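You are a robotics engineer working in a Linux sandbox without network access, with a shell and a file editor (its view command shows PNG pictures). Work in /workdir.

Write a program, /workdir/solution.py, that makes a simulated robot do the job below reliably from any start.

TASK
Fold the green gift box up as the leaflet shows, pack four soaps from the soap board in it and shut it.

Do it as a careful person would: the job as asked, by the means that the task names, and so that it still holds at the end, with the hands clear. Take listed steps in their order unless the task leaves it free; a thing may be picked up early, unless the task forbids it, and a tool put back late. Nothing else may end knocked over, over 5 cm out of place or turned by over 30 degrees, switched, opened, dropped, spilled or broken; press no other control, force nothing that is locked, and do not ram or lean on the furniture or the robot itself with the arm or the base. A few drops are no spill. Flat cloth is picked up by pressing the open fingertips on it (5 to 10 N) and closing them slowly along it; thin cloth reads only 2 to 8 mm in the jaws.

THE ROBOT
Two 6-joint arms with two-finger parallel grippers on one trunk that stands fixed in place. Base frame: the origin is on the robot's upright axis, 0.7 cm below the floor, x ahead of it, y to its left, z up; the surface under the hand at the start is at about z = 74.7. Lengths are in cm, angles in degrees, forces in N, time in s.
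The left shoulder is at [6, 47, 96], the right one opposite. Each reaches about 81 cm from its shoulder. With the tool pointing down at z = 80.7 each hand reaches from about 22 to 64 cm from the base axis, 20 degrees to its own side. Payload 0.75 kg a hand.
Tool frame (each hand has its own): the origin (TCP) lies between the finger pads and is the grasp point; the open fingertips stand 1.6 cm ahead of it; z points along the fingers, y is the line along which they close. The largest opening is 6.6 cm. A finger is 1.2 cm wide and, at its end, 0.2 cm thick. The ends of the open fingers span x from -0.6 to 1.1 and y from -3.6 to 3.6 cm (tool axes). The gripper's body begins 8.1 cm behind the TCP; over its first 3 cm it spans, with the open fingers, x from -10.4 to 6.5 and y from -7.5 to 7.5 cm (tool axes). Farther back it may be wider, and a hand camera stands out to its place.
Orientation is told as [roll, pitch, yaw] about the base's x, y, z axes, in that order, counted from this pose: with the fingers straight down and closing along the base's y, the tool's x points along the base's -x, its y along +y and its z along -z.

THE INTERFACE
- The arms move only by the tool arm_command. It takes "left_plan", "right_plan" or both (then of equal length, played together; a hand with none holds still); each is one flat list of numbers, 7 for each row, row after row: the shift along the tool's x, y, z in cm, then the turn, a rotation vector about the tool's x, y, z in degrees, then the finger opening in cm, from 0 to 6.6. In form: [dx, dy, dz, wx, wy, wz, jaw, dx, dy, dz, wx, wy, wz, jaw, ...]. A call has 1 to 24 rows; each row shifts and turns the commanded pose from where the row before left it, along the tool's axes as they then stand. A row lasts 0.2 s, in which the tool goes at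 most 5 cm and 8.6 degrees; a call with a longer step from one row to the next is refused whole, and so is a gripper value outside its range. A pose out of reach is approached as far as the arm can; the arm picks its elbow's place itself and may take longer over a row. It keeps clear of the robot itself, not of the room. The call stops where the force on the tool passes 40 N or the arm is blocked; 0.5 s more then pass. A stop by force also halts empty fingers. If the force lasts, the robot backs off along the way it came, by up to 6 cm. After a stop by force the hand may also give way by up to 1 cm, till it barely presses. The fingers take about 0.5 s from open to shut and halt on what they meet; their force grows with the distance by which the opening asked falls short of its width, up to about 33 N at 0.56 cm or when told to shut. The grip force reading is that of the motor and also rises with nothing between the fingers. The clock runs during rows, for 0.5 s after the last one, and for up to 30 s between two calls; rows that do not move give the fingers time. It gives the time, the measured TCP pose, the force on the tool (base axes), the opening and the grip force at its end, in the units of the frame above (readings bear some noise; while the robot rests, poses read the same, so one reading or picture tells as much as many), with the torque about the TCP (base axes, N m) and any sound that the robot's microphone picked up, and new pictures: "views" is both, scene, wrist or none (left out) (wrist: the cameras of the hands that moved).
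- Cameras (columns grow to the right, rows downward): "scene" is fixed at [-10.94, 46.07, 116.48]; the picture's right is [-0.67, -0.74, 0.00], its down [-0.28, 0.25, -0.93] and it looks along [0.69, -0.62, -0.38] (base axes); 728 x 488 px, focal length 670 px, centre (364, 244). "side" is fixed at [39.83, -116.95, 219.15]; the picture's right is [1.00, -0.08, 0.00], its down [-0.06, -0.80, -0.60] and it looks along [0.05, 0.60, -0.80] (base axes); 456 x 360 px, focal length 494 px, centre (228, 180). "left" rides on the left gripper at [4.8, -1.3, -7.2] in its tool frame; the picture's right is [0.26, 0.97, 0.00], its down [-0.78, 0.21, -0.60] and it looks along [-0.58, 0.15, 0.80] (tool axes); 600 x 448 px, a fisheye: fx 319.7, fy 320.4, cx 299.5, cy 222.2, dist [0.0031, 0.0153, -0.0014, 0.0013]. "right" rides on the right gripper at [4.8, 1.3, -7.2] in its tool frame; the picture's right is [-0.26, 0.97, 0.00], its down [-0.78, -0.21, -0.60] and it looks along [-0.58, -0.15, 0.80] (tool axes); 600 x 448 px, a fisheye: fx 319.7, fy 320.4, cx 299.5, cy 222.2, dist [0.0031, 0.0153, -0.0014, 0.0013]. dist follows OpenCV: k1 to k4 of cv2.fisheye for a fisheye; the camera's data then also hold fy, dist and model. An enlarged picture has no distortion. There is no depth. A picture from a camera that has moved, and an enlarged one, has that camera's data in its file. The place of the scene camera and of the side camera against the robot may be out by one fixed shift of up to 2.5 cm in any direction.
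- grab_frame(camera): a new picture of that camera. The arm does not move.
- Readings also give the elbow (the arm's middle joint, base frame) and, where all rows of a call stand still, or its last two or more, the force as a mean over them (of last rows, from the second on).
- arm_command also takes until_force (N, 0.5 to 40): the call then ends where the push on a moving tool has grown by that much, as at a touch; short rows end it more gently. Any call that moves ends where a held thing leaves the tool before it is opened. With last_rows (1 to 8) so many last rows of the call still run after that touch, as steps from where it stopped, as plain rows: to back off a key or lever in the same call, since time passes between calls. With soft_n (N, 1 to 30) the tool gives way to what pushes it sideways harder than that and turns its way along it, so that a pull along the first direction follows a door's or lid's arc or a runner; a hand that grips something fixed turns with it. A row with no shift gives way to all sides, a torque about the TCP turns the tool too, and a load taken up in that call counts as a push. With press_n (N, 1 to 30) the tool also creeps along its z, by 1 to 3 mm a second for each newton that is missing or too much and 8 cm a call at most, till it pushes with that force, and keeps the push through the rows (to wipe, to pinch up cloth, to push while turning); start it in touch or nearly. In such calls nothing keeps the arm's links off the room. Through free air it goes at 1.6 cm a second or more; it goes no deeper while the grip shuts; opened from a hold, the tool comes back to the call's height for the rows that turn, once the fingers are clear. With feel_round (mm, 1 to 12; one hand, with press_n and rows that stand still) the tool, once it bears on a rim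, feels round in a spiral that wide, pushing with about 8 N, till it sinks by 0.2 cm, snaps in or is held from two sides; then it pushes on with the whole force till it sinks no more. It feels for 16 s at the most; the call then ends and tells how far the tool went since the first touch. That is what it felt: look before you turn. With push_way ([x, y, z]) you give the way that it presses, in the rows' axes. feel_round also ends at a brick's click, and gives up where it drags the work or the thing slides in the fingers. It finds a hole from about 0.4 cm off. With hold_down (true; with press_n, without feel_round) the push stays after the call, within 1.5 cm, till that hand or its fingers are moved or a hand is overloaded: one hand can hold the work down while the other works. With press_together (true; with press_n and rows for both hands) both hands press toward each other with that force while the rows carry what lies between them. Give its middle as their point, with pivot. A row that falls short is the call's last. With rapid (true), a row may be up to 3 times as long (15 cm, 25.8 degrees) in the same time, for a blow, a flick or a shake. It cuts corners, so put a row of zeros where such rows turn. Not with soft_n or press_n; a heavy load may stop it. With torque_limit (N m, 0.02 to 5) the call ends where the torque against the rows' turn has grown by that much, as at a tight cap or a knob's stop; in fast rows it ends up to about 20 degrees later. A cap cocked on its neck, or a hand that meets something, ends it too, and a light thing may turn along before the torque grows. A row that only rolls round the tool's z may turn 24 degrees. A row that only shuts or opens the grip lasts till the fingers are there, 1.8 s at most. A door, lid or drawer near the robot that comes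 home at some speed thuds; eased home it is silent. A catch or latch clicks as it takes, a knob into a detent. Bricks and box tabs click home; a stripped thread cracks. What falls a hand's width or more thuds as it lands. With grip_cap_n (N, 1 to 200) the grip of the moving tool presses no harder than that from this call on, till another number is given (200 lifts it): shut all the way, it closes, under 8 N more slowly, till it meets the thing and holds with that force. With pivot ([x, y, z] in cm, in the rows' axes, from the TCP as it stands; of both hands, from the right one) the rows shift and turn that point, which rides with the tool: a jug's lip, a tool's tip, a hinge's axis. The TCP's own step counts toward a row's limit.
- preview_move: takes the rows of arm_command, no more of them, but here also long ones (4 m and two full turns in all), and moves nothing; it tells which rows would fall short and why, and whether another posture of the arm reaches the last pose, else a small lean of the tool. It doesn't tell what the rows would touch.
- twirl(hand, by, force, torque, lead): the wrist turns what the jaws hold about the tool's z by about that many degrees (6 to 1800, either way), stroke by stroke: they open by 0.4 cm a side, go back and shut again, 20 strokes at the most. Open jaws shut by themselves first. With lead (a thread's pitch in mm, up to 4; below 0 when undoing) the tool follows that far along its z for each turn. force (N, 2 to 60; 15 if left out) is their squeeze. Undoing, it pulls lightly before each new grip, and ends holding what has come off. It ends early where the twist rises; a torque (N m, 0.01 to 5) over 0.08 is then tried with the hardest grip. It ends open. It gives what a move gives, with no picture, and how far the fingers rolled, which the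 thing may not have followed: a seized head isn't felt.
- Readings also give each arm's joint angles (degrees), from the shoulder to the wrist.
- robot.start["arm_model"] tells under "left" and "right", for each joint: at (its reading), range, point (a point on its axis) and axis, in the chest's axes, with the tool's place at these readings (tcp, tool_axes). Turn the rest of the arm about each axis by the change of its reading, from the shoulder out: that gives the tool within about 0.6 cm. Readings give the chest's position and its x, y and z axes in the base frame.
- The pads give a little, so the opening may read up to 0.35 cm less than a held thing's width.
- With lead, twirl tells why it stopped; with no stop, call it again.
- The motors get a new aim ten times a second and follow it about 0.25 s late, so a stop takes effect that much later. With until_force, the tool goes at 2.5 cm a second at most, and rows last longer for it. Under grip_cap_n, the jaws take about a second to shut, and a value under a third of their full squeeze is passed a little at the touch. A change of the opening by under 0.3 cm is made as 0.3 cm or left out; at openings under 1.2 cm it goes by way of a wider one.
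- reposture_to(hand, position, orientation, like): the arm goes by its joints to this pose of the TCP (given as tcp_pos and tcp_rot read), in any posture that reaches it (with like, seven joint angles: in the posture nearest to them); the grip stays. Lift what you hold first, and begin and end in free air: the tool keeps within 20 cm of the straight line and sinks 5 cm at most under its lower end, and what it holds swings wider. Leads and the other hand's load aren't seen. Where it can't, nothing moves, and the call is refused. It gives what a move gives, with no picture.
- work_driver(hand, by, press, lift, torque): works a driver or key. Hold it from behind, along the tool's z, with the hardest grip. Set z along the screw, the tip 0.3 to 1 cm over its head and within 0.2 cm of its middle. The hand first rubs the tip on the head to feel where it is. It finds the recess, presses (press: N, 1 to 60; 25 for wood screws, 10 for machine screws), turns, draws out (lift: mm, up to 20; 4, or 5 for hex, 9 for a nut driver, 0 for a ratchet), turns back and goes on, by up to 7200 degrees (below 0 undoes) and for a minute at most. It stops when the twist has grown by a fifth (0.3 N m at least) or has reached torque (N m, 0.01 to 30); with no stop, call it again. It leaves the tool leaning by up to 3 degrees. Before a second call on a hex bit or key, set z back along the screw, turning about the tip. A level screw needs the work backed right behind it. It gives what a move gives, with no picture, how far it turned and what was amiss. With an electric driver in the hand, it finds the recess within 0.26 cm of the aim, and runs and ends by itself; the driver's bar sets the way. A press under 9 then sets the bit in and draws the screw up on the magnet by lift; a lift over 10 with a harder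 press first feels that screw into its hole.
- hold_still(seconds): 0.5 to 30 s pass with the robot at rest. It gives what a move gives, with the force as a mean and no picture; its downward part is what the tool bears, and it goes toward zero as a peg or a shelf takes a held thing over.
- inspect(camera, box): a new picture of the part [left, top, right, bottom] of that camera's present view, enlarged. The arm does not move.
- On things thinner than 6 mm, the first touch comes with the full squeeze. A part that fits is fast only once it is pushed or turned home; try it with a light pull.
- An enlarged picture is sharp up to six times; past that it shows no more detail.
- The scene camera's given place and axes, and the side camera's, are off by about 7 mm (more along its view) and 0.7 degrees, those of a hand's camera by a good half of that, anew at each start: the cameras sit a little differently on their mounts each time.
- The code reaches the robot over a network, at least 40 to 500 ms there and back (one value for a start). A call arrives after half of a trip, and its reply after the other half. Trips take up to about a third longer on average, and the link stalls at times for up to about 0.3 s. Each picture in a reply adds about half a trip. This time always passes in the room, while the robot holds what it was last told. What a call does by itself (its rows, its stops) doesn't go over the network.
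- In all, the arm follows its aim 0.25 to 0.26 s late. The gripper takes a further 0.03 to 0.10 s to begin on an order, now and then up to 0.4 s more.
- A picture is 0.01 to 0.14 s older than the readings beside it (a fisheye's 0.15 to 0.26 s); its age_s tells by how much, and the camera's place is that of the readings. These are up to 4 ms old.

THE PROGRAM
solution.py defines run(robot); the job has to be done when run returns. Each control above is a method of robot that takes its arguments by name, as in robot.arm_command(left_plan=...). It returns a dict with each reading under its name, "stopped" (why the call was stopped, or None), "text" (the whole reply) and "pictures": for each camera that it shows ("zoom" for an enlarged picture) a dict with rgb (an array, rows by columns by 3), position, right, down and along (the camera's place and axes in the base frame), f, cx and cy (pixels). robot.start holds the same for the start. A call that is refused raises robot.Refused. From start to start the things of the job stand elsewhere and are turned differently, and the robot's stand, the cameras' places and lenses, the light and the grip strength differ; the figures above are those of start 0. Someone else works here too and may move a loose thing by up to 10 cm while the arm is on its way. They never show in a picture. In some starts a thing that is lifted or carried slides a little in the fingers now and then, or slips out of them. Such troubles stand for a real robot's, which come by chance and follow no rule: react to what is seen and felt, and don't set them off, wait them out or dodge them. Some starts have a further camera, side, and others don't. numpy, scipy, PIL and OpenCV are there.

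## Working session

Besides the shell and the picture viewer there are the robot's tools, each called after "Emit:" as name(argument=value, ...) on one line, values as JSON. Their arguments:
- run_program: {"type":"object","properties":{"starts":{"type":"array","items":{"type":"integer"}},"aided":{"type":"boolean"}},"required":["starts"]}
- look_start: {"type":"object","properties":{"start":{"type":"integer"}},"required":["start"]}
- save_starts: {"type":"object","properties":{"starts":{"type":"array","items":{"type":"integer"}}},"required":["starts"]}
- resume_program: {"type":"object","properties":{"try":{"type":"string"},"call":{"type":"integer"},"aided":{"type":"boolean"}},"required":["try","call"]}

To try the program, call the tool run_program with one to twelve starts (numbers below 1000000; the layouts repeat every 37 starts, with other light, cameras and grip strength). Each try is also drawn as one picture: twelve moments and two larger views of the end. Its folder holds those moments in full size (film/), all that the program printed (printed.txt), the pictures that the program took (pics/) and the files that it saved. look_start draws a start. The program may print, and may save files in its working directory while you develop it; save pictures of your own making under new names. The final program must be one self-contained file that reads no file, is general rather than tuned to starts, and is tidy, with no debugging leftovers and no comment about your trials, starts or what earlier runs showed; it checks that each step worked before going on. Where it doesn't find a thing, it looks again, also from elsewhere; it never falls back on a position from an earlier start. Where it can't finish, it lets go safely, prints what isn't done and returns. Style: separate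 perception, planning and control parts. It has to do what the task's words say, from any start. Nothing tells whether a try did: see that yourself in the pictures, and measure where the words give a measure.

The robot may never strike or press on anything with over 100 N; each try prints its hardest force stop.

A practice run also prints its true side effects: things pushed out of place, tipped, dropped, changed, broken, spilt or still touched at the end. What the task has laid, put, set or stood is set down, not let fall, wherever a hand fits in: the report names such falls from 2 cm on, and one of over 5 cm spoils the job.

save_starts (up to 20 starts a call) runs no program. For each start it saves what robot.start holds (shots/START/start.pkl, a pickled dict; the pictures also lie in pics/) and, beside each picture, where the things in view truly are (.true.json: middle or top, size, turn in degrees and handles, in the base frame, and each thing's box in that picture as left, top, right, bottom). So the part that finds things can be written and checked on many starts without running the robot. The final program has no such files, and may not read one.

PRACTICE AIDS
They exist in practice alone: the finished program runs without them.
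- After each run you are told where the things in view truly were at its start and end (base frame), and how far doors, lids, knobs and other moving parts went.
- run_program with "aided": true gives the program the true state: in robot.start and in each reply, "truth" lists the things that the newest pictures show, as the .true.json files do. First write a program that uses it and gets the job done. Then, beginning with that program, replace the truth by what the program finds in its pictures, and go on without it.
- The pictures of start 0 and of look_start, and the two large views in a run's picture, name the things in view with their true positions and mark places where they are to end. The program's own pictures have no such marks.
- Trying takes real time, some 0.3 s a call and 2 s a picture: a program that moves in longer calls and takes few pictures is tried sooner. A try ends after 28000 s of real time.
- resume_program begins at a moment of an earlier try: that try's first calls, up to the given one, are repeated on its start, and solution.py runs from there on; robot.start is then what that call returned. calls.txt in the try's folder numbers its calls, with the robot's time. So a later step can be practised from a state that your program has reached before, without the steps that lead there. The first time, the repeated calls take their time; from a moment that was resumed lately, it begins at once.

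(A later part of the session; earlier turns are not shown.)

```bash
cd /workdir && cat src/37_soaps.py src/45_strokes.py
```

```text
# ======================================================================================
# Perception: the soaps
# ======================================================================================

class Soap(namedtuple("Soap", "frame size")):
    """A soap as it lies; its frame is in the middle of its underside."""

    def placed(self, frame):
        return self._replace(frame=frame)

    def corners(self):
        return apply(self.frame, CUBE * self.size)


CUBE = np.array(list(product((-0.5, 0.5), (-0.5, 0.5), (0, 1))))
TOP_FACE = np.array(list(product(np.linspace(-0.42, 0.42, 9), np.linspace(-0.42, 0.42, 9), (1,))))
TOP_NORMALS = np.repeat([EX, -EX, EY, -EY], 7, 0)
TOP_RIM = 0.95 * EZ + TOP_NORMALS / 2 + np.cross(EZ, TOP_NORMALS) * np.tile(np.linspace(-0.42, 0.42, 7), 4)[:, None]
SOAP_POSTURES = [(SOAP, 0.5), (SOAP, 2.3), (SOAP[[0, 2, 1]], 0.3)]


def shows_pink(view):
    image, wood = view.image, view.camera.wood
    red, blue = np.moveaxis(tint(image) - tint(wood), -1, 0)
    return (red > -0.02) & (blue > 0.1) & (red + blue > 0.2) & (image[..., 0] > 0.3 * wood[0])


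def soap_votes(view):
    """1 where a view shows the pink or white of a wrapper, -1 where it shows something else and 0 in the dark.

    A label in the shade is as grey as the board; it is told by the pink round it.
    """
    image, wood, pink = view.image, view.camera.wood, shows_pink(view).astype(np.uint8)
    framed = np.zeros_like(pink)
    for outline in cv2.findContours(pink, cv2.RETR_EXTERNAL, cv2.CHAIN_APPROX_SIMPLE)[0]:
        cv2.fillConvexPoly(framed, cv2.convexHull(outline), 1)
    pale = (tint(image) - tint(wood)) @ [-1, 1] > 0.1 - 0.03 * framed
    white = pale & ~is_green(image) & (image[..., 0] > (0.92 - 0.42 * framed) * wood[0])
    soap = cv2.morphologyEx(pink | white | (view.rgb.min(-1) > 235), cv2.MORPH_CLOSE, np.ones((3, 3), np.uint8))
    return np.where(soap, 1, np.where(is_dark(image), 0, -1)).astype(np.int8)


def soap_votes_beside(views, box):
    """Each view's votes for soap, without those for the standing card, which may hide it."""
    standing = [name for name, T in box.poses.items() if abs(T[2, 2]) < 0.9] + ["top"]
    return {view: np.maximum(soap_votes(view), silhouette(view, box, standing) - 1) for view in views}


def rim_contrast(views, frames, size, bands):
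    """How much brighter the views are inside the rim of a soap's top than outside it, for each of its frames."""
    offsets = np.multiply.outer(np.outer([-1, 1], bands), TOP_NORMALS)
    points = apply_each(frames, (TOP_RIM * size + offsets).reshape(-1, 3)).reshape(len(frames), 2, -1, 3)
    inner, outer = np.moveaxis([view.colours(view.project(points))[..., 2] for view in views], 2, 0)
    return (np.clip(np.log((inner + 1) / (outer + 1)), -0.1, 0.4) * (np.minimum(inner, outer) > 0)).mean(2).sum(0)


def fit_soap(votes, soap):
    """The soap where the rim of its top stands out best, and how well; 0 if the top shows no wrapper.

    A single view is a close one: it does not tell the height, nor, in the hand's shadow, the colours.
    """
    views = [view for view in votes if view.shows(view.project(soap.corners())).any()] or list(votes)
    changes = np.array(list(product((0, -1, 1), repeat=4))) * [1, 1, 15, 0.7 * (len(views) > 1)]
    all_round = np.array(list(product((0, -1, 1), (0, -1, 1), range(-150, 150, 25), (0,))))
    for k, step in enumerate([0.6, *np.repeat([0.6, 0.3, 0.15, 0.07], 2)]):
        frames = soap.frame @ [flat_pose(*change) for change in step * (changes if k else all_round)]
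        contrasts = rim_contrast(views, frames, soap.size, np.linspace(0.1, 0.4 + step, 3))
        soap = soap.placed(frames[contrasts.argmax()])
    top = apply(soap.frame, TOP_FACE * soap.size)
    wrapper, other = (carve(views, [votes[view] == kind for view in views], top).mean() for kind in (1, -1))
    least = 0.3 + 2 * other if len(votes) > 1 else 0.3 - other
    return soap, contrasts.max() / (wrapper + other) if wrapper > least else 0.0


def find_soaps(views, room, box):
    """The four soaps, as far as the views show them. Pink tells them from other white things."""
    votes = soap_votes_beside(views, box)
    grid = np.moveaxis(np.indices((170, 280, 1)), 0, -1)[:, :, 0] / 2 + [8, -75, room.table + 2.3]
    wrapper, other = (carve(views, [vote == kind for vote in votes.values()], grid) for kind in (1, -1))
    pink = carve(views, map(shows_pink, views), grid)
    likely = (wrapper >= 1) & (wrapper >= 2 * other) & (room.support(grid) > -4) & (room.clearance(grid + 10 * EZ) > 1)
    inside = np.array(list(product(range(-6, 7, 2), range(-3, 4, 2), (0,))))
    around = np.array([*product(range(-6, 7, 2), (-6, 6), (0,)), *product((-8, 8), range(-4, 5, 2), (0,))])
    field, found = np.stack([np.where(likely, 1.0, -1.0), np.where(likely, -1.0, 1.0)], -1), []
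    for _ in range(8):
        cell, yaw, score = best_match(field, 12, np.vstack([inside, around]), [0] * len(inside) + [1] * len(around), range(0, 180, 10))
        if score < 0.25:
            break
        place = grid[tuple(cell + 12)]
        near = length(grid - place) < 3.5
        field[near, 0] = -3
        fits = [fit_soap(votes, Soap(flat_pose(*place[:2], yaw, room.table + level), size)) for size, level in SOAP_POSTURES]
        soap, evidence = max(fits, key=lambda fit: fit[1])
        fresh = all(separation(soap.frame, known.frame)[0] > 1.8 for _, known in found)
        if evidence > 0.2 and fresh and pink[near].sum() > 0.03 * wrapper[near].sum():
            found.append((evidence, soap.placed(shift(z=max(0, room.table - soap.frame[2, 3])) @ soap.frame)))
    return [soap for _, soap in sorted(found, key=lambda entry: -entry[0])[:4]]


def with_soap(heights, soap):
    """The heights, cut down to a soap's own round the place where it lies."""
    near = length(np.moveaxis(np.indices(heights.shape), 0, -1) + MAP_CORNER[:2] - soap.frame[:2, 3]) < 9
    return np.where(near, np.minimum(heights, 3), heights)


# ======================================================================================
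# Planning: strokes (each gives the phases of one hand's motion, in the box's frame)
# ======================================================================================

CARRY = 7.5


def ahead(v, z, u=0.0):
    return np.array([u, v, z])


def pin(box, point, force, lean, heading, spin):
    """Hold the card down with the fingertips."""
    R = leaning([cosd(heading), sind(heading), 0], lean) @ turn(EZ * (heading + spin)) @ DOWN
    on = touch(R, np.add(point, EZ * 0.25))
    return [Phase([raised(on, 9), raised(on, 1.5)], touching=False),
            Phase([on, touch(R, np.add(point, EZ * 0.25), force=-EZ * force)]),
            Phase([on, withdrawn(raised(on, 1), 10)])]


def lift(box, name, top, flip, lean, along=0.0):
    """Bend a panel up with one hand: one fingertip pins the card inside the crease, the other raises the edge.

    Card springs back, so it takes three strokes: two that pinch the edge and one that
    pushes the face, and this one goes on to the angle top and stays there for a while.
    A light push inward keeps the pinning fingertip from sliding.
    The hand turns upright before it leaves, which frees a fingertip that has dug in.
    """
    panel, angle = PANELS[name], box.folds[name]
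    width = ((panel.corners - panel.pivot[:2]) @ panel.outward[:2]).max()
    span = width * cosd(angle)
    roomy = max(WIDE - 0.8 - span, (WIDE - span) / 2)
    inset = min(roomy + 0.5 * (angle > 55), 0.45 if name == "inner" else width - 0.6)
    start, force = (-2.6, 20) if angle < 5 else (-1, 16 if angle < 25 else 12)
    level = turn(panel.outward * lean) @ upright(flip * panel.outward)
    grip_height = width * sind(angle - start) - inset * sind(start)

    def slope(tilt):
        return np.degrees(np.arcsin(min(1, (grip_height + inset * sind(tilt)) / width)))

    def gap(tilt):
        return min(WIDE, width * cosd(slope(tilt)) + inset * cosd(tilt))

    def way(tilt, jaw=WIDE, height=0.0, push=0.0, squeeze=0.0, inside=inset):
        point = panel.pivot + panel.axis * along - panel.outward * inside + EZ * (0.1 + height + 0.6 * abs(sind(lean)))
        return touch(turn(panel.axis * tilt) @ level, point, -flip, min(WIDE, jaw), -EZ * push, squeeze)

    end = max([8] + [tilt for tilt in range(45) if tilt + slope(tilt) <= top])
    if angle > 40:
        start = 1
    entry, tilts = min(inset, roomy - 0.5 * (angle > 25)), np.linspace(start, end, 8)
    phases = [Phase([way(start, height=8, inside=entry), way(start, height=max(1.2, grip_height - 1.5), inside=entry),
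                     way(start, height=0.9)], touching=False),
              Phase([way(start), way(start, push=force)])]
    if angle > 40:
        phases += [Phase([way(t, gap(t) + 0.2, push=force) for t in tilts], grip=8)]
    else:
        phases += [Phase([way(start, gap(start), push=force, squeeze=s) for s in (0, 0.7)], grip=9),
                   Phase([pushing(way(t, gap(t), push=force, squeeze=1), -0.2 * force * panel.outward) for t in tilts[1:]])]
    if top > 135 and slope(end) > 48:
        left = 180 - min(top, 132 + np.degrees(np.arcsin(0.7 * inset / width)))
        jaw = (inset * sind(left) - CARD / 2) / sind(end + left)
        phases += [Phase([way(end, jaw + more, push=8) for more in (0.8, 0, 0)], 0.3, 20, pause=7)]
    else:
        phases += [Phase([way(end, gap(end) + 0.4, push=5)], 0.2)]
    return phases + [Phase([way(end, phases[-1].ways[-1].jaw, push=1), way(end, push=1)], 0.25),
                     Phase([way(t, push=3) for t in np.linspace(end, 8, 5)], 1),
                     Phase([way(8, height=1), way(5, height=8)], touching=False)]


def swing_ear(box, name, flip, lean):
    """Take an ear by its faces from above, bend it far in, wait, and bring it back square."""
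    _, s, t = name
    start, side = box.folds[name], box.folds["side", s]

    def way(angle, jaw=0.0):
        def ear_pose(ahead_by):
            return box.folded({name: angle, ("side", s): max(side, min(88, side + ahead_by + (angle - start) / 3))}).poses[name]
        grasp = np.c_[np.cross(flip * EZ, -s * EX), flip * EZ, -s * EX]
        R = ear_pose(14)[:3, :3] @ turn(EZ * lean * s * t) @ grasp
        return touch(R, apply(ear_pose(0), [s * 12.6, t * 11.3, 0]), 0, jaw)

    loose = way(91, 2.5)
    return [Phase([withdrawn(way(start, 4), 8), way(start, 4)], touching=False),
            Phase([way(start)], grip=15),
            Phase([way(a) for a in np.linspace(start, 152, 20)], pause=7),
            Phase([way(a) for a in np.linspace(152, 91, 9)]),
            Phase([loose]),
            Phase([withdrawn(loose, 8)], touching=False)]


def roll_front(box, u, flip, ease):
    """Raise the front wall by its bent inner wall, then turn the inner wall over with the upper finger.

    A wall that has been rolled before and has sprung back is raised and kept up by the lower finger instead.
    """
    def way(v, z, jaw=0.0, force=(0, 0, 0), lean=42):
        return touch(leaning(EY, lean) @ upright(flip * EY), ahead(v, z, u), -flip, jaw, force)

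    def over(angle, radius):
        v, z = np.interp(angle, [60, 90], [8.6, 8.25]) - radius * sind(angle), 6.1 + radius * cosd(angle)
        return way(v, z, (8.5 + 0.04 * z - v) / (cosd(42) + 0.04 * sind(42)), -EZ * min(7, (angle - 60) / 3))

    def arc(elevation, jaw):
        radius, along = np.interp(elevation, [8, 45, 108], [10.2, 7.7, 8.2]), ahead(-sind(elevation), cosd(elevation))
        return way(FRONT_Y + radius * cosd(elevation), radius * sind(elevation), jaw, 4 * along,
                   42 - ease * max(0, 1 - elevation / 50))

    edge = FRONT_Y + WALL + 6.3 * cosd(min(40, box.folds["inner"])) + 1
    approach = [way(edge + 1, 8, lean=42 - ease), way(edge, 1, lean=42 - ease)]
    rising = [arc(elevation, np.interp(elevation, [44, 85], [0, 6])) for elevation in np.linspace(8, 104, 12)] + [arc(108, 4.6)]
    turning = [over(angle, 3.7) for angle in (60, 70, 80, 90, 100, 112, 112)]
    if box.folds["top"] + box.folds["inner"] > 70:
        v, z = FRONT_Y - 3.4 + 5.2 * cosd(box.folds["front"]), 3.1 + 5.0 * sind(box.folds["front"])
        approach, rising = [way(v + 7, z + 6, 4.6), way(v + 4.5, z, 4.6)], [way(v, z, 4.6), rising[-1]]
        turning = [over(angle, 2.3) for angle in (80, 90, 100, 112, 112)]
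    end = Way(*turning[-1][:2])
    clear = moved(shift(0, 0.4, 3.5), end._replace(jaw=end.jaw + 0.6))
    return [Phase(approach, touching=False),
            Phase(rising, 1),
            Phase(turning, 0.25),
            Phase([end, clear, withdrawn(clear, 5)], 1)]


def squeeze_front(box, u, flip, lean):
    """Straddle the half-turned inner wall and the front wall, and bring them together."""
    R = leaning(EX * u, lean) @ upright(flip * EY)

    def way(angle, force=None, more=0.0):
        radius = np.interp(angle, [130, 170], [3.8, 4.7])
        v = np.interp(angle, [120, 180], [8.3, 7.3]) - radius * sind(angle)
        outer = np.interp(angle, [120, 160], [8.8, 8.4])
        push = 5 + 14 * sind(angle) if force is None else force
        return touch(R, ahead(v, 6 + radius * cosd(angle), u), -flip, outer - v + more, -EZ * push)

    near, loose = way(110, 0, 1.2), way(180, 0)._replace(jaw=WIDE)
    return [Phase([raised(near, 7), raised(near, 1.5)], touching=False),
            Phase([near, way(115, 6, 0.3), way(125, 12), way(125, 12)], 0.4, 40),
            Phase([way(a) for a in (132, 140, 148, 156, 164, 172, 180, 180)], 0.3),
            Phase([way(180, 0), loose, loose, raised(loose, 9)])]


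def press_ridge(box, u, flip, lean, force):
    """Press on the ridge of the front wall with the back of a finger."""
    R = leaning(EY, lean) @ upright(flip * EY)
    tip = ahead(7.6, 6.2, u) - 1.3 * ahead(sind(lean + 27), cosd(lean + 27))
    on = touch(R, tip)
    return [Phase([withdrawn(raised(on, 4), 4), raised(on, 1.5)], touching=False),
            Phase([on, touch(R, tip, force=-EZ * force)]),
            Phase([on, moved(shift(0, 0.6, 1.4), on), moved(shift(0, 5.5, 3), on)])]


def raise_back(box, s, flip, lean):
    """Lift the lid by one of its wings, which starts the back wall's crease."""
    def way(angle, jaw=0.0, force=0.0):
        R = leaning(EY, 0.6 * angle - 15 - lean) @ leaning(-s * EX, 14) @ upright(flip * EX)
        point = apply(box.folded({"back": angle}).poses["lid"], [s * (WING_X - 0.4), -22.3, 2.4])
        return touch(R, point, 0, jaw, force * ahead(sind(angle - 20), cosd(angle - 20)))

    start, loose = box.folds["back"], way(32, 4.5)
    return [Phase([withdrawn(way(start, 5), 7), way(start, 5)], touching=False),
            Phase([way(start)], grip=7),
            Phase([way(a, force=4) for a in np.linspace(start, 56, 10)], 1.5, pause=3),
            Phase([way(a) for a in np.linspace(56, 32, 4)]),
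            Phase([loose]),
            Phase([withdrawn(loose, 8)], touching=False)]


def behind_lid(box, back, lid, radius, distance):
    return apply(box.folded({"back": back, "lid": lid}).poses["lid"], [0, -FRONT_Y - WALL - radius, -distance])


def push_lid(box, states, spin):
    """Push the lid from behind through these angles of back wall and lid; the last ones let it come back."""
    def way(back, lid, distance=0.35):
        R = leaning(-EY, np.interp(back + lid, [90, 170], [45, 20])) @ turn(EZ * spin) @ DOWN
        return touch(R, behind_lid(box, back, lid, 13, distance))

    now = box.folds["back"], box.folds["lid"]
    peak = int(np.argmax(np.sum(states, 1)))
    before = moved(shift(y=-6 if sum(now) < 30 else -4), way(*now, 2.35))
    after = moved(shift(y=-3), way(*states[-1], 2.35))
    return [Phase([raised(before, 9), before], touching=False),
            Phase([way(*now)] + [way(*state) for state in states[:peak + 1] if sum(state) > sum(now)], 1.2, pause=4),
            Phase([way(*state) for state in states[peak + 1:]] + [after], 1.5)]


def cup_lid(box, flip):
    """Hold the lid half shut with one finger while the other backs the back wall, then follow it down."""
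    def way(back, lid, distance=0.2, force=8.0):
        tip = behind_lid(box, back, lid, 4.5, distance)
        _, v, z = tip - ahead(-8.35, 4.2)
        lean = 45 if lid < 50 else min(45, atand(z, v))
        push = force * (back > 80) * ahead(sind(back + lid), cosd(back + lid))
        return touch(leaning(-EY, lean) @ upright(flip * EY), tip, flip, 5.4 if lid < 57 else v / cosd(lean), push)

    back, lid = min(box.folds["back"], 70), min(box.folds["lid"], 45)
    before, end = way(back, lid, 2.2), way(90, 86, force=0)
    return [Phase([moved(shift(0, -4, 4), before), before], touching=False),
            Phase([way(back, lid), way(70, lid + 4), way(89, lid + 6), way(89, 50), way(89, 58), way(89, 58)], 0.8),
            Phase([way(89, a) for a in (62, 67, 73, 78)], 0.5),
            Phase([way(89, 80), way(90, 86, force=5), way(90, 86, force=5)], 0.5),
            Phase([end, moved(shift(0, -3, 9), end)])]


def curl_flap(box, flip, lean):
    """Bend the flap of the half-shut lid by its edge; a push on its face would only bring the lid down."""
    R = leaning(EY, 25 + lean) @ upright(flip * EX)

    def way(lid, flap, distance=0.7, force=3.0):
        edge = apply(box.folded({"back": 89, "lid": lid, "flap": flap}).poses["flap"], [0, FLAP_Y - 4.5, 0])
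        return touch(R, edge + ahead(distance - 2 * sind(lean + 5), -2), 0, 3, -EY * force)

    now, end = (min(box.folds["lid"], 72), min(box.folds["flap"], 70)), (53, 114)
    before = way(*now, 3, 0)
    return [Phase([moved(shift(0, 1.5, 4), before), before], touching=False),
            Phase([way(*state) for state in np.linspace(now, end, 8)], 0.4, pause=3),
            Phase([way(*state, force=0) for state in np.linspace(end, (58, 60), 5)] + [way(58, 60, 4, 0)], 1)]


def tuck_flap(box, flip, lean):
    """Bend the flap of the half-shut lid in and lead it behind the inner wall."""
    R = leaning(EY, 45 + lean) @ upright(flip * EX)

    def way(v, z):
        return touch(R, ahead(v, z), 0, 3)

    def on_flap(lid, flap, distance=0.4, force=6.0):
        radius = np.interp(lid, [68, 76], [3.5, 2.8])
        pose_of_flap = box.folded({"back": 89, "lid": lid, "flap": flap}).poses["flap"]
        return touch(R, apply(pose_of_flap, [0, FLAP_Y - radius, -distance]), 0, 3, force * ahead(-1, -0.3))

    lid, flap = np.clip(box.folds["lid"], 56, 68), min(box.folds["flap"], 100)
    return [Phase([way(15, 14), on_flap(lid, flap, 4, 0), on_flap(lid, flap, 1.8, 0)], touching=False),
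            Phase([on_flap(lid, flap, force=0)] + [on_flap(lid, a) for a in (*np.linspace(flap, 104, 6)[1:], 104)], 0.4),
            Phase([on_flap(a, 104) for a in (68, 72, 76, 76)], 0.4),
            Phase([way(9, 7.2), way(14, 12)], 1)]


def grasp(soap, flip, lean, skew=0, cant=0):
    """Take a soap across its middle; skew and cant are for one that is hard to reach. Played backwards, this sets it down."""
    R = turn(EZ * skew) @ turn(EX * cant) @ turn(EY * lean) @ upright(flip * EY)
    height = 0.6 + 0.6 * abs(sind(lean)) + 0.8 * abs(sind(cant))
    held, wide = (touch(R, EZ * height, 0, jaw) for jaw in (0, WIDE if skew else soap.size[1] + 1.6))
    return [Phase([withdrawn(raised(wide, 2.5), 6), raised(wide, 2.5)], touching=False),
            Phase([raised(wide, 2.5), raised(wide, 0.7), raised(wide, 0.7)], 1),
            Phase([wide], 1),
            Phase([held], grip=12),
            Phase([raised(held, CARRY)], 1.5)]


def set_down(box, slot, flip, lean):
    frame = box.frame @ shift(*slot, CARD / 2)
    return placed_phases(frame, grasp(Soap(frame, SOAP), flip, lean))


def dragging(hold, motions):
    """Waypoints that take a hold along these motions, pulling against the friction that its own push makes."""
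    ways = [moved(motion, hold) for motion in motions]
    if not hold.wrench.any():
        return [raised(way, 0.25) for way in ways] + ways[-1:]
    pull = unit(ways[-1].pose[:3, 3] - hold.pose[:3, 3]) * -0.35 * hold.wrench[2]
    return [pushing(way, pull) for way in ways + ways[-1:]] + ways[-1:] * 2


def drag_wall(box, name, along, flip, lean):
    """Take a standing wall by its faces."""
    panel, T = PANELS[name], box.poses[name]
    R = T[:3, :3] @ turn(EZ * lean) @ turn(panel.axis * -90) @ upright(flip * panel.outward)
    held = touch(R, apply(T, panel.pivot + panel.axis * along + panel.outward * 3.3))
    loose = held._replace(jaw=4)
    return [Phase([withdrawn(loose, 8), loose], touching=False),
            Phase([held], grip=12),
            Phase([loose]),
            Phase([withdrawn(loose, 8)], touching=False)]
```

```bash
cd /workdir && cat src/47_planner.py src/48_plans.py
```

```text
# ======================================================================================
# Planning: which strokes, where the box has to lie for them, and the ways in between
# ======================================================================================

AMPLE = 1.8
FLIPS = [1, -1]
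COSTS = {"lean": 1 / 90, "ease": 1 / 50, "along": 1 / 40}
FLOOR_CORNERS = np.array(list(product((-7, 7), (-6, 6), (0,))))


class Part:
    """One hand's share of a step: a stroke, with the values that its options may take."""

    def __init__(self, hand, stroke, box, later=(), fingers=True, **options):
        options = {key: value if isinstance(value, list) else [value] for key, value in options.items()}
        box = box.placed(np.eye(4))
        card = np.vstack([box.folded(folds).surface(1.2) for folds in ({}, *later)]) if later is not None else None
        self.hand, self.stroke, self.fingers = hand, stroke, fingers
        self.choices = [dict(zip(options, values)) for values in product(*options.values())]
        self.keys, self.holds, self.limits, self.merits = [], [], [], []
        for choice in self.choices:
            phases = stroke(box, **choice)
            keys = self._thinned([way for phase in phases for way in phase.ways])
            self.keys.append(keys)
            self.holds.append(phases[1 if len(phases) < 4 else 2].ways[-1])
            self.limits.append(9.0 if card is None else 3 * min(hand_distance(*key[:2], card, False) for key in keys))
            self.merits.append(max(0.3, 1 - sum(abs(choice[key]) * COSTS[key] for key in choice if key in COSTS)))

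    @staticmethod
    def _thinned(ways):
        keys = []
        for way in ways:
            if all(np.dot(separation(way.pose, key.pose), [1, 0.2]) > 2.5 for key in keys):
                keys.append(way)
        return keys + [min(ways, key=lambda way: way.pose[2, 3] + way.wrench[2] / 100)]

    def beside(self, holder):
        """The room between each hold of the other hand and each choice of this one."""
        skins = [hand_skin(hold) for hold in holder.holds]
        return np.array([[min(hand_distance(*key[:2], skin) for key in keys) - 1.0 for keys in self.keys]
                         for skin in skins])

    def rate(self, room, kin, frames):
        """How well each choice would go with the box at each frame; at 0 or below it would not."""
        values = np.tile(self.limits, (len(frames), 1))
        for value, keys in zip(values.T, self.keys):
            for key in keys:
                alive = value > 0
                spare = room.spare(kin, frames[alive] @ key.pose, key.jaw, self.fingers, max(0, -key.wrench[2]))
                value[alive] = np.min([value[alive], spare, room.bearing(frames[alive], key)], 0)
            alive = np.flatnonzero(value > 0)
            rolls = kin.postures(frames[alive, None] @ np.array([key.pose for key in keys[:-1]]))[0][..., 5]
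            value[alive[np.abs(np.diff(rolls)).max(-1, initial=0) > 150]] = -1
        return np.minimum(values, np.minimum(1.2 + 0.2 * values, AMPLE)) * self.merits


class Plan:
    """Parts that follow one another; if they go together, each hand keeps its last hold while the other one moves.

    bare is a spot by the box round which the table had best be free.
    """

    def __init__(self, *parts, supported=True, together=True, bare=None):
        self.parts, self.supported, self.bare, self.links = parts, supported, bare, {}
        for i, part in enumerate(parts):
            holders = [k for k in range(i) if parts[k].hand != part.hand]
            if holders and together:
                self.links[i] = holders[-1], part.beside(parts[holders[-1]])

    def rate(self, room, kins, frames, throughout=False):
        """How well the plan would go at each frame, and the best choice for each part there."""
        values = [part.rate(room, kins[part.hand], frames) for part in self.parts]
        if throughout:
            values = [value.min(0, keepdims=True) for value in values]
        for i, (holder, gaps) in reversed(self.links.items()):
            follow = np.array([np.minimum(values[i], gap).max(1) for gap in gaps]).T
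            values[holder] = np.minimum(values[holder], follow + 0.01 * values[holder] * (follow > 0))
        picks = []
        for i, value in enumerate(values):
            holder, gaps = self.links.get(i, (None, None))
            picks.append((value if gaps is None else np.minimum(value, gaps[picks[holder]])).argmax(1))
        total = np.min([value.max(1) for i, value in enumerate(values) if i not in self.links], 0)
        if self.supported:
            total = np.minimum(total, room.support(apply_each(frames, FLOOR_CORNERS)).min(1))
        if self.bare:
            spots = apply_each(frames, np.array([self.bare]))[:, 0]
            total = total * np.interp(np.minimum(room.clearance(spots), room.support(spots)), [4, 6], [0.25, 1])
        return total, np.array(picks).T


Move = namedtuple("Move", "hand stroke choice")
Carry = namedtuple("Carry", "hand place choice")


def either_way(*frames):
    return [frame @ flat_pose(0, 0, yaw) for frame in frames for yaw in (0, 180)]


def trailing(frames):
    """Where the box may be instead of at these frames if, held by a side, it lags behind the hand's turn."""
    lags = [np.clip(wrap(yaw_of(frames[0]) - yaw_of(frame)), -12, 12) for frame in frames]
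    return np.array([frame @ about(s * SIDE_X * EX, EZ * lag) for frame, lag in zip(frames, lags) for s in (-1, 1)])


class Planner:
    def __init__(self, room, kins):
        self.room, self.kins = room, kins
        self.random = np.random.default_rng(0)

    def choose(self, plans, frames):
        """The value and the moves of the plan that goes best with the box at a frame, or at all of several."""
        frames = np.reshape(frames, (-1, 4, 4))
        rated = [(*plan.rate(self.room, self.kins, frames, throughout=True), plan) for plan in plans]
        value, picks, plan = max(rated, key=lambda entry: entry[0].min())
        return value.min(), [Move(part.hand, part.stroke, part.choices[k]) for part, k in zip(plan.parts, picks[0])]

    def slide_room(self, box, frames):
        """The room that the box has at each of these frames."""
        outline = np.unique(np.round(box.placed(np.eye(4)).outlines(2) * 2), axis=0) / 2
        clearance = np.min([self.room.clearance(apply_each(frames, few)).min(-1) for few in np.array_split(outline, 8)], 0)
        return np.minimum(clearance, self.room.support(apply_each(frames, np.array([[0, -3, 0]])))[..., 0] - 4)

    def leeway(self, box, frames):
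        """The room to ask of these frames at most: a box that touches something has to come away from it at once."""
        travel = length(apply_each(frames, FLOOR_CORNERS) - apply(box.frame, FLOOR_CORNERS)).max(-1)
        return self.slide_room(box, box.frame[None])[0] + 0.5 * np.maximum(0, travel - 2.6)

    def stations(self, plans, box):
        """The best places for the box to be slid to, unturned if that will do: their values and the ways there."""
        straight = self._station(plans, box, np.zeros(1))
        if straight[0] > 1.05:
            return [straight]
        turned = self._station(plans, box, np.arange(-100, 101, 5.0))
        return [turned, straight] if turned[0] > straight[0] + 0.3 else [straight, turned]

    def _station(self, plans, box, turns):
        ranges = np.arange(-24, 25, 1.5), np.arange(-36, 37, 2.0), turns
        frames = np.tile(np.eye(4), (*map(len, ranges), 1, 1))
        frames[..., :3, :3] = [turn(EZ * yaw) @ box.frame[:3, :3] for yaw in turns]
        frames[..., :3, 3] = box.frame[:3, 3] + np.stack(np.meshgrid(*ranges[:2], [0], indexing="ij"), -1)
        here = tuple(len(r) // 2 for r in ranges)
        room = self.slide_room(box, frames)
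        toll = np.where(room >= np.minimum(0.4, self.leeway(box, frames)), 1 + 3 * np.clip(2 - room, 0, 3), np.inf)
        effort = np.full(toll.shape, np.inf)
        effort[here] = 0
        lengths = length(np.moveaxis(np.indices((3, 3, 3)) - 1, 0, -1))
        for _ in range(45):
            effort = np.minimum(effort, ndimage.grey_erosion(effort, structure=1 - lengths, mode="nearest") + toll)
        cells = np.argwhere(np.isfinite(effort) & (room > 0) | (effort == 0))
        cells = cells[np.argsort(effort[tuple(cells.T)], kind="stable")]
        best = 0, 0, here
        for few in np.array_split(cells, len(cells) // 1500 + 1):
            few = tuple(few.T)
            discount = 1 / (1 + effort[few] / 40)
            if AMPLE * discount[0] < best[0]:
                break
            values = np.max([plan.rate(self.room, self.kins, frames[few])[0] for plan in plans], 0)
            k = (values * discount).argmax()
            best = max(best, (values[k] * discount[k], values[k], tuple(axis[k] for axis in few)))
        path = [best[2]]
        while path[-1] != here:
            around = np.clip(np.argwhere(lengths > 0) - 1 + path[-1], 0, np.subtract(toll.shape, 1))
            costs = effort[tuple(around.T)] + lengths[lengths > 0] + 99 * (around == path[-1]).all(1)
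            path.append(tuple(around[costs.argmin()]))
        return best[1], [frames[cell] for cell in path[::-1]]

    def passable(self, box, frames, least):
        return (self.slide_room(box, frames) >= np.minimum(least, self.leeway(box, frames))).all()

    def leg(self, box, path, drags):
        """The longest straight start of a path along which one of the drags can take the box: its moves and frames."""
        least, drags = np.clip(self.slide_room(box, np.array(path[1:])).min(), 0.4, 1), list(drags)
        for steps, end in list(enumerate(path))[:0:-1]:
            frames = np.array([blend(path[0], end, t) for t in np.linspace(0, 1, 13)])
            if steps > 1 and not self.passable(box, frames, least) or steps > 2 and not self.passable(box, trailing(frames), 0):
                continue
            for plan, most_turn in drags:
                if separation(path[0], end)[1] < most_turn:
                    value, moves = self.choose([plan], frames)
                    if value > 0.3:
                        return moves, frames
        return None, None

    def grasps(self, hand, soap, frames, things, margins=0.0, from_first=False, **more):
        """How well each grasp would go on a soap lying at each of the frames, and the grasps."""
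        part = Part(hand, grasp, soap, None, False, flip=FLIPS, lean=[0, -12, 12, -24, 24, -36, 36, -48, 48], **more)
        values = part.rate(self.room, self.kins[hand], np.array(frames))
        if from_first:
            values = np.minimum(values, values[0])
        for i, k in np.argwhere(values > 0):
            near = hand_distance(frames[i] @ part.holds[k].pose, soap.size[1], things) - np.resize(margins, len(frames))[i]
            values[i, k] *= np.interp(near, [-0.7, 0, 1.5], [0, 0.7, 1])
        return values, part.choices

    def relay_spots(self, box, soaps, vacated):
        """Frames at which a soap can be put down: on the bare table, or where another one has lain."""
        spots = np.array(list(product(range(24, 60, 2), range(-36, 26, 2), [self.room.table])))
        taken = np.vstack([box.surface(1.5), *[soap.corners() for soap in soaps]])
        free = np.minimum(self.room.clearance(spots), length(spots[:, None, :2] - taken[:, :2]).min(1) - 1)
        spots = spots[np.minimum(free, self.room.support(spots)) > 5]
        return [flat_pose(*spot[:2], yaw, spot[2]) for spot in spots for yaw in range(0, 360, 30)] + either_way(*vacated)

    def carries(self, soap, slot, box, others, vacated):
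        """The carries that take a soap to its slot: one by the right hand, if need be after one that brings it nearer."""
        things = np.vstack([box.surface(1.2), *[other.corners() for other in others]])
        places, spots = either_way(box.frame @ shift(*slot, CARD / 2)), [soap.frame] + self.relay_spots(box, others, vacated)
        setting, choices = self.grasps("right", soap, places, things)
        margins = 2.0 * (np.arange(len(spots)) > 0)
        packing = np.minimum(self.grasps("right", soap, spots, things, margins)[0][:, None], setting).reshape(len(spots), -1)

        def pack_from(k):
            place, choice = divmod(packing[k].argmax(), len(choices))
            return Carry("right", places[place], choices[choice])

        options = [(0, []), (2 * packing[0].max(), [pack_from(0)])]
        for more, hand in product(({}, {"skew": [-20, 20]}, {"skew": [-22, 22], "cant": [-11, 11]}), ("left", "right")):
            fetching, fetches = self.grasps(hand, soap, spots, things, margins, True, **more)
            fetching = np.minimum(fetching, fetching[0]).clip(0)
            values = np.minimum(fetching.max(1), packing.max(1)) + 0.1 * fetching.max(1) * packing.max(1)
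            k = values.argmax()
            options.append((values[k], [Carry(hand, spots[k], fetches[fetching[k].argmax()]), pack_from(k)]))
            if values[k] > 0.5:
                break
        return max(options, key=lambda option: option[0])[1]

    def route(self, hand, start, goal, things):
        """Waypoints through free air from one waypoint to another, clear of the room and of these points."""
        kin, jaw = self.kins[hand], max(start.jaw, goal.jaw)

        def room_at(poses):
            near = min(hand_distance(T, opening, things) for T in poses for opening in {start.jaw, goal.jaw})
            return min(near - 0.5, self.room.spare(kin, np.array(poses), jaw).min() + 1)

        def above(T, height):
            q = kin.solve(shift(z=max(0, self.room.table + height - T[2, 3])) @ T)
            return np.maximum(q, [-360, -360, min(kin.crook + 22, kin.solve(T)[2]), -360, -360, -360])

        wanted, routes = min(2.5, room_at([start.pose, goal.pose]) - 0.3), []
        for height in (0, 12, 17, 23, 30, 36):
            a, b = above(start.pose, height), above(goal.pose, height)
            shares = np.linspace(0, 1, int(max(np.abs(b - a).max() / 7, separation(start.pose, goal.pose)[0] / 3)) + 2)
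            poses = [kin.forward(above(kin.forward(a + (b - a) * t), height)) for t in shares]
            climbs = [blend(A, B, t) for A, B in ((start.pose, poses[0]), (goal.pose, poses[-1])) for t in (0.3, 0.6)]
            ways = [Way(T, start.jaw + (goal.jaw - start.jaw) * t) for T, t in zip(poses, shares)]
            routes.append((room_at(poses + climbs), ways + [goal]))
            if routes[-1][0] >= wanted:
                break
        return max(routes, key=lambda entry: entry[0])[1]

    def vantages(self, hand, mount, things, targets, distances, height, count, steepness=0.5):
        """Poses, as unlike as may be, from which a hand's camera looks at one of the targets."""
        kin, poses, draw = self.kins[hand], [], self.random.uniform
        for _ in range(1500):
            R = leaning([*self.random.normal(size=2), 0], draw(0, 55)) @ turn(EZ * draw(-180, 180)) @ DOWN
            sight = R @ mount[:3, 2]
            place = self.random.choice(targets) - sight * draw(*distances) - R @ mount[:3, 3]
            if sight[2] < -steepness and place[2] > self.room.table + height:
                poses.append(pose(R, place))
        poses = np.reshape(poses, (-1, 4, 4))
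        q = kin.postures(poses)[0]
        good = (self.room.spare(kin, poses, WIDE) > 3) & (np.abs(q[:, 3]) < 60) & (np.abs(q[:, 5]) < 130)
        good[good] = [hand_distance(T, WIDE, things) > 3 for T in poses[good]]
        poses, q = poses[good], q[good] * [2, 2, 1, 1, 1, 0.5]
        picks = [0] if len(q) else []
        while 0 < len(picks) < min(count, len(q)):
            picks.append(length(q[:, None] - q[picks]).min(1).argmax())
        return [poses[k] for k in sorted(picks, key=lambda k: q[k, 5])]


# ======================================================================================
# Planning: the ways in which each step can be done
# ======================================================================================

RAISED = {"front": 83, "top": 10, "inner": 55}
ROLLED = {"front": 88, "top": 12, "inner": 102}
SPRUNG = {"front": 52, "top": 32, "inner": 72}
LOCKED = {"front": 90, "top": 90, "inner": 90, **{c: 89 for s in (1, -1) for c in (("side", s), ("ear", s, 1))}}
HALF_SHUT = {"back": 89, "lid": 61}
SHUT = dict.fromkeys(CREASES, 90)
SLOTS = [(u, v) for v in (-3.3, 2.5) for u in (4.1, -4.1)]


def pinning(hand, box, points, force, later=(), leans=(15, 32, 50)):
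    headings = [OUTWARD[hand] * heading for heading in (100, 70, 130, 40, 160)]
    return Part(hand, pin, box, later, point=[(*point, 0)[:3] for point in points], force=force, lean=list(leans),
                heading=headings, spin=[180, 90, 270, 0])


def drag_plans(box):
    """Ways to slide the box, each with the most that it can turn it."""
    walls = [name for name in (("side", 1), ("side", -1), "front") if box.folds[name] > 70]
    if walls:
        for hand in HANDS:
            yield Plan(Part(hand, drag_wall, box, name=walls, along=[0, -3, 3], flip=FLIPS, lean=[0, -20, 20, -40, 40]),
                       supported=False), 180
    yield Plan(pinning("right", box, [(0, -3), (4, 0), (-4, -4)], 8), supported=False), 3
    if box.folds["inner"] < 5:
        yield Plan(pinning("left", box, [(0, 17)], 8), pinning("right", box, [(0, -3), (0, -20)], 8), supported=False), 180


def bend_plans(box, name, top):
    along = [0, -3, 3] if name[0] == "side" else [0]
    return [Plan(Part(hand, lift, box, name=name, top=top, flip=FLIPS, lean=[0, -12, 12, -25, 25], along=along))
            for hand in HANDS]


def ear_plans(box, name):
    """One hand swings the ear; the other pins the card, far enough from the crease to keep the box from turning."""
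    _, s, t = name
    spots = {"left": [(-5 * s, 17), (-5 * s, 11), (5 * s, 17)], "right": [(-4 * s, -20), (-5 * s, -11), (4 * s, -20)]}
    return [Plan(pinning(hand, box, spots[hand][:2 if t == OUTWARD[hand] else 3], 12, [{name: 80}, {name: 150}]),
                 Part(other_hand(hand), swing_ear, box, name=name, flip=FLIPS, lean=[0, -15, 15, -30, 30]))
            for hand in spots]


def front_plans(box):
    rolled, locked = box.folded(ROLLED), box.folded(LOCKED)
    return [Plan(pinning("right", box, [(-4 * s, -4)], 22, leans=(5, 15, 28)),
                 Part("left", roll_front, box, None, u=-6.5 * s, flip=FLIPS, ease=[0, 15, 30]),
                 Part("right", squeeze_front, rolled, u=6.5 * s, flip=FLIPS, lean=[0, 12, 24]),
                 Part("left", press_ridge, locked, u=-6 * s, flip=FLIPS, lean=[50, 58], force=22))
            for s in (1, -1)]


def raise_plans(box):
    return [Plan(pinning("left", box, [(-4, 0), (4, 0)], 20, [{"back": 56}], (10, 20, 30)),
                 Part("right", raise_back, box, s=[1, -1], flip=FLIPS, lean=[0, -12, 12, 24]))]


def back_plans(box):
    states = ((25, 2), (40, 4), (55, 6), (70, 8), (89, 10), (70, 6), (48, 2))
    return [Plan(pinning("left", box, [(-4, 0), (4, 0)], 20, [{"back": 89, "lid": 10}], (20, 30, 40)),
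                 Part("right", push_lid, box, None, states=states, spin=[0, 90, 180, 270]))]


def packing_plans(box):
    """The right hand has to reach every slot, and both hands a spot before the box at which soaps can change hands."""
    slots = [Part("right", set_down, box, None, slot=slot, flip=FLIPS, lean=[0, -12, 12]) for slot in SLOTS]
    return [Plan(*slots, *[Part(hand, set_down, box, slot=(u, 16), flip=FLIPS, lean=[0, -12, 12]) for hand in HANDS],
                 together=False, bare=(u, 16, 0)) for u in (-12, -6, 0, 8)]


def sort_soaps(soaps, box, served):
    """The slots that are still to be filled, and the soaps for them, the nearest first.

    Only a soap in a slot that has been served counts as packed.
    """
    def fills(soap, slot):
        corners = apply(inverse(box.frame), soap.corners())
        inside = (np.abs(corners[:, :2] - [0, -0.6]) < [8.7, 7.4]).all()
        return inside and (np.abs(corners[:, :2] - slot) < SOAP[:2] / 2 + [2, 1.2]).all()

    loose = [soap for soap in soaps if not any(fills(soap, slot) for slot in served)]
    return ([slot for slot in SLOTS if slot not in served or not any(fills(soap, slot) for soap in soaps)],
            sorted(loose, key=lambda soap: separation(soap.frame, box.frame)[0]))


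def lid_pressing(box):
    return pinning("left", box.folded(SHUT), [(0, 5.5, WALL)], 2, leans=(30, 45))


def lid_plans(box):
    states = (60, 4), (75, 8), (89, 12), (89, 28), (89, 44), (89, 58), (89, 40), (70, 30), (50, 25)
    later = [{"back": 89, "lid": lid} for lid in (30, 45, 62)]
    return [Plan(Part("left", press_ridge, box, later, u=[0, -4, 4], flip=FLIPS, lean=[50, 58], force=16),
                 Part("right", push_lid, box, None, states=states, spin=[0, 90, 180, 270]),
                 Part("right", cup_lid, box.folded({"back": 45, "lid": 24}), None, flip=FLIPS),
                 Part("left", curl_flap, box.folded(HALF_SHUT), None, flip=FLIPS, lean=[0, 8, 15]),
                 Part("left", tuck_flap, box.folded(HALF_SHUT), None, flip=FLIPS, lean=[0, 10, -10]),
                 lid_pressing(box))]


def closing_plans(box):
    return [Plan(lid_pressing(box))]
```

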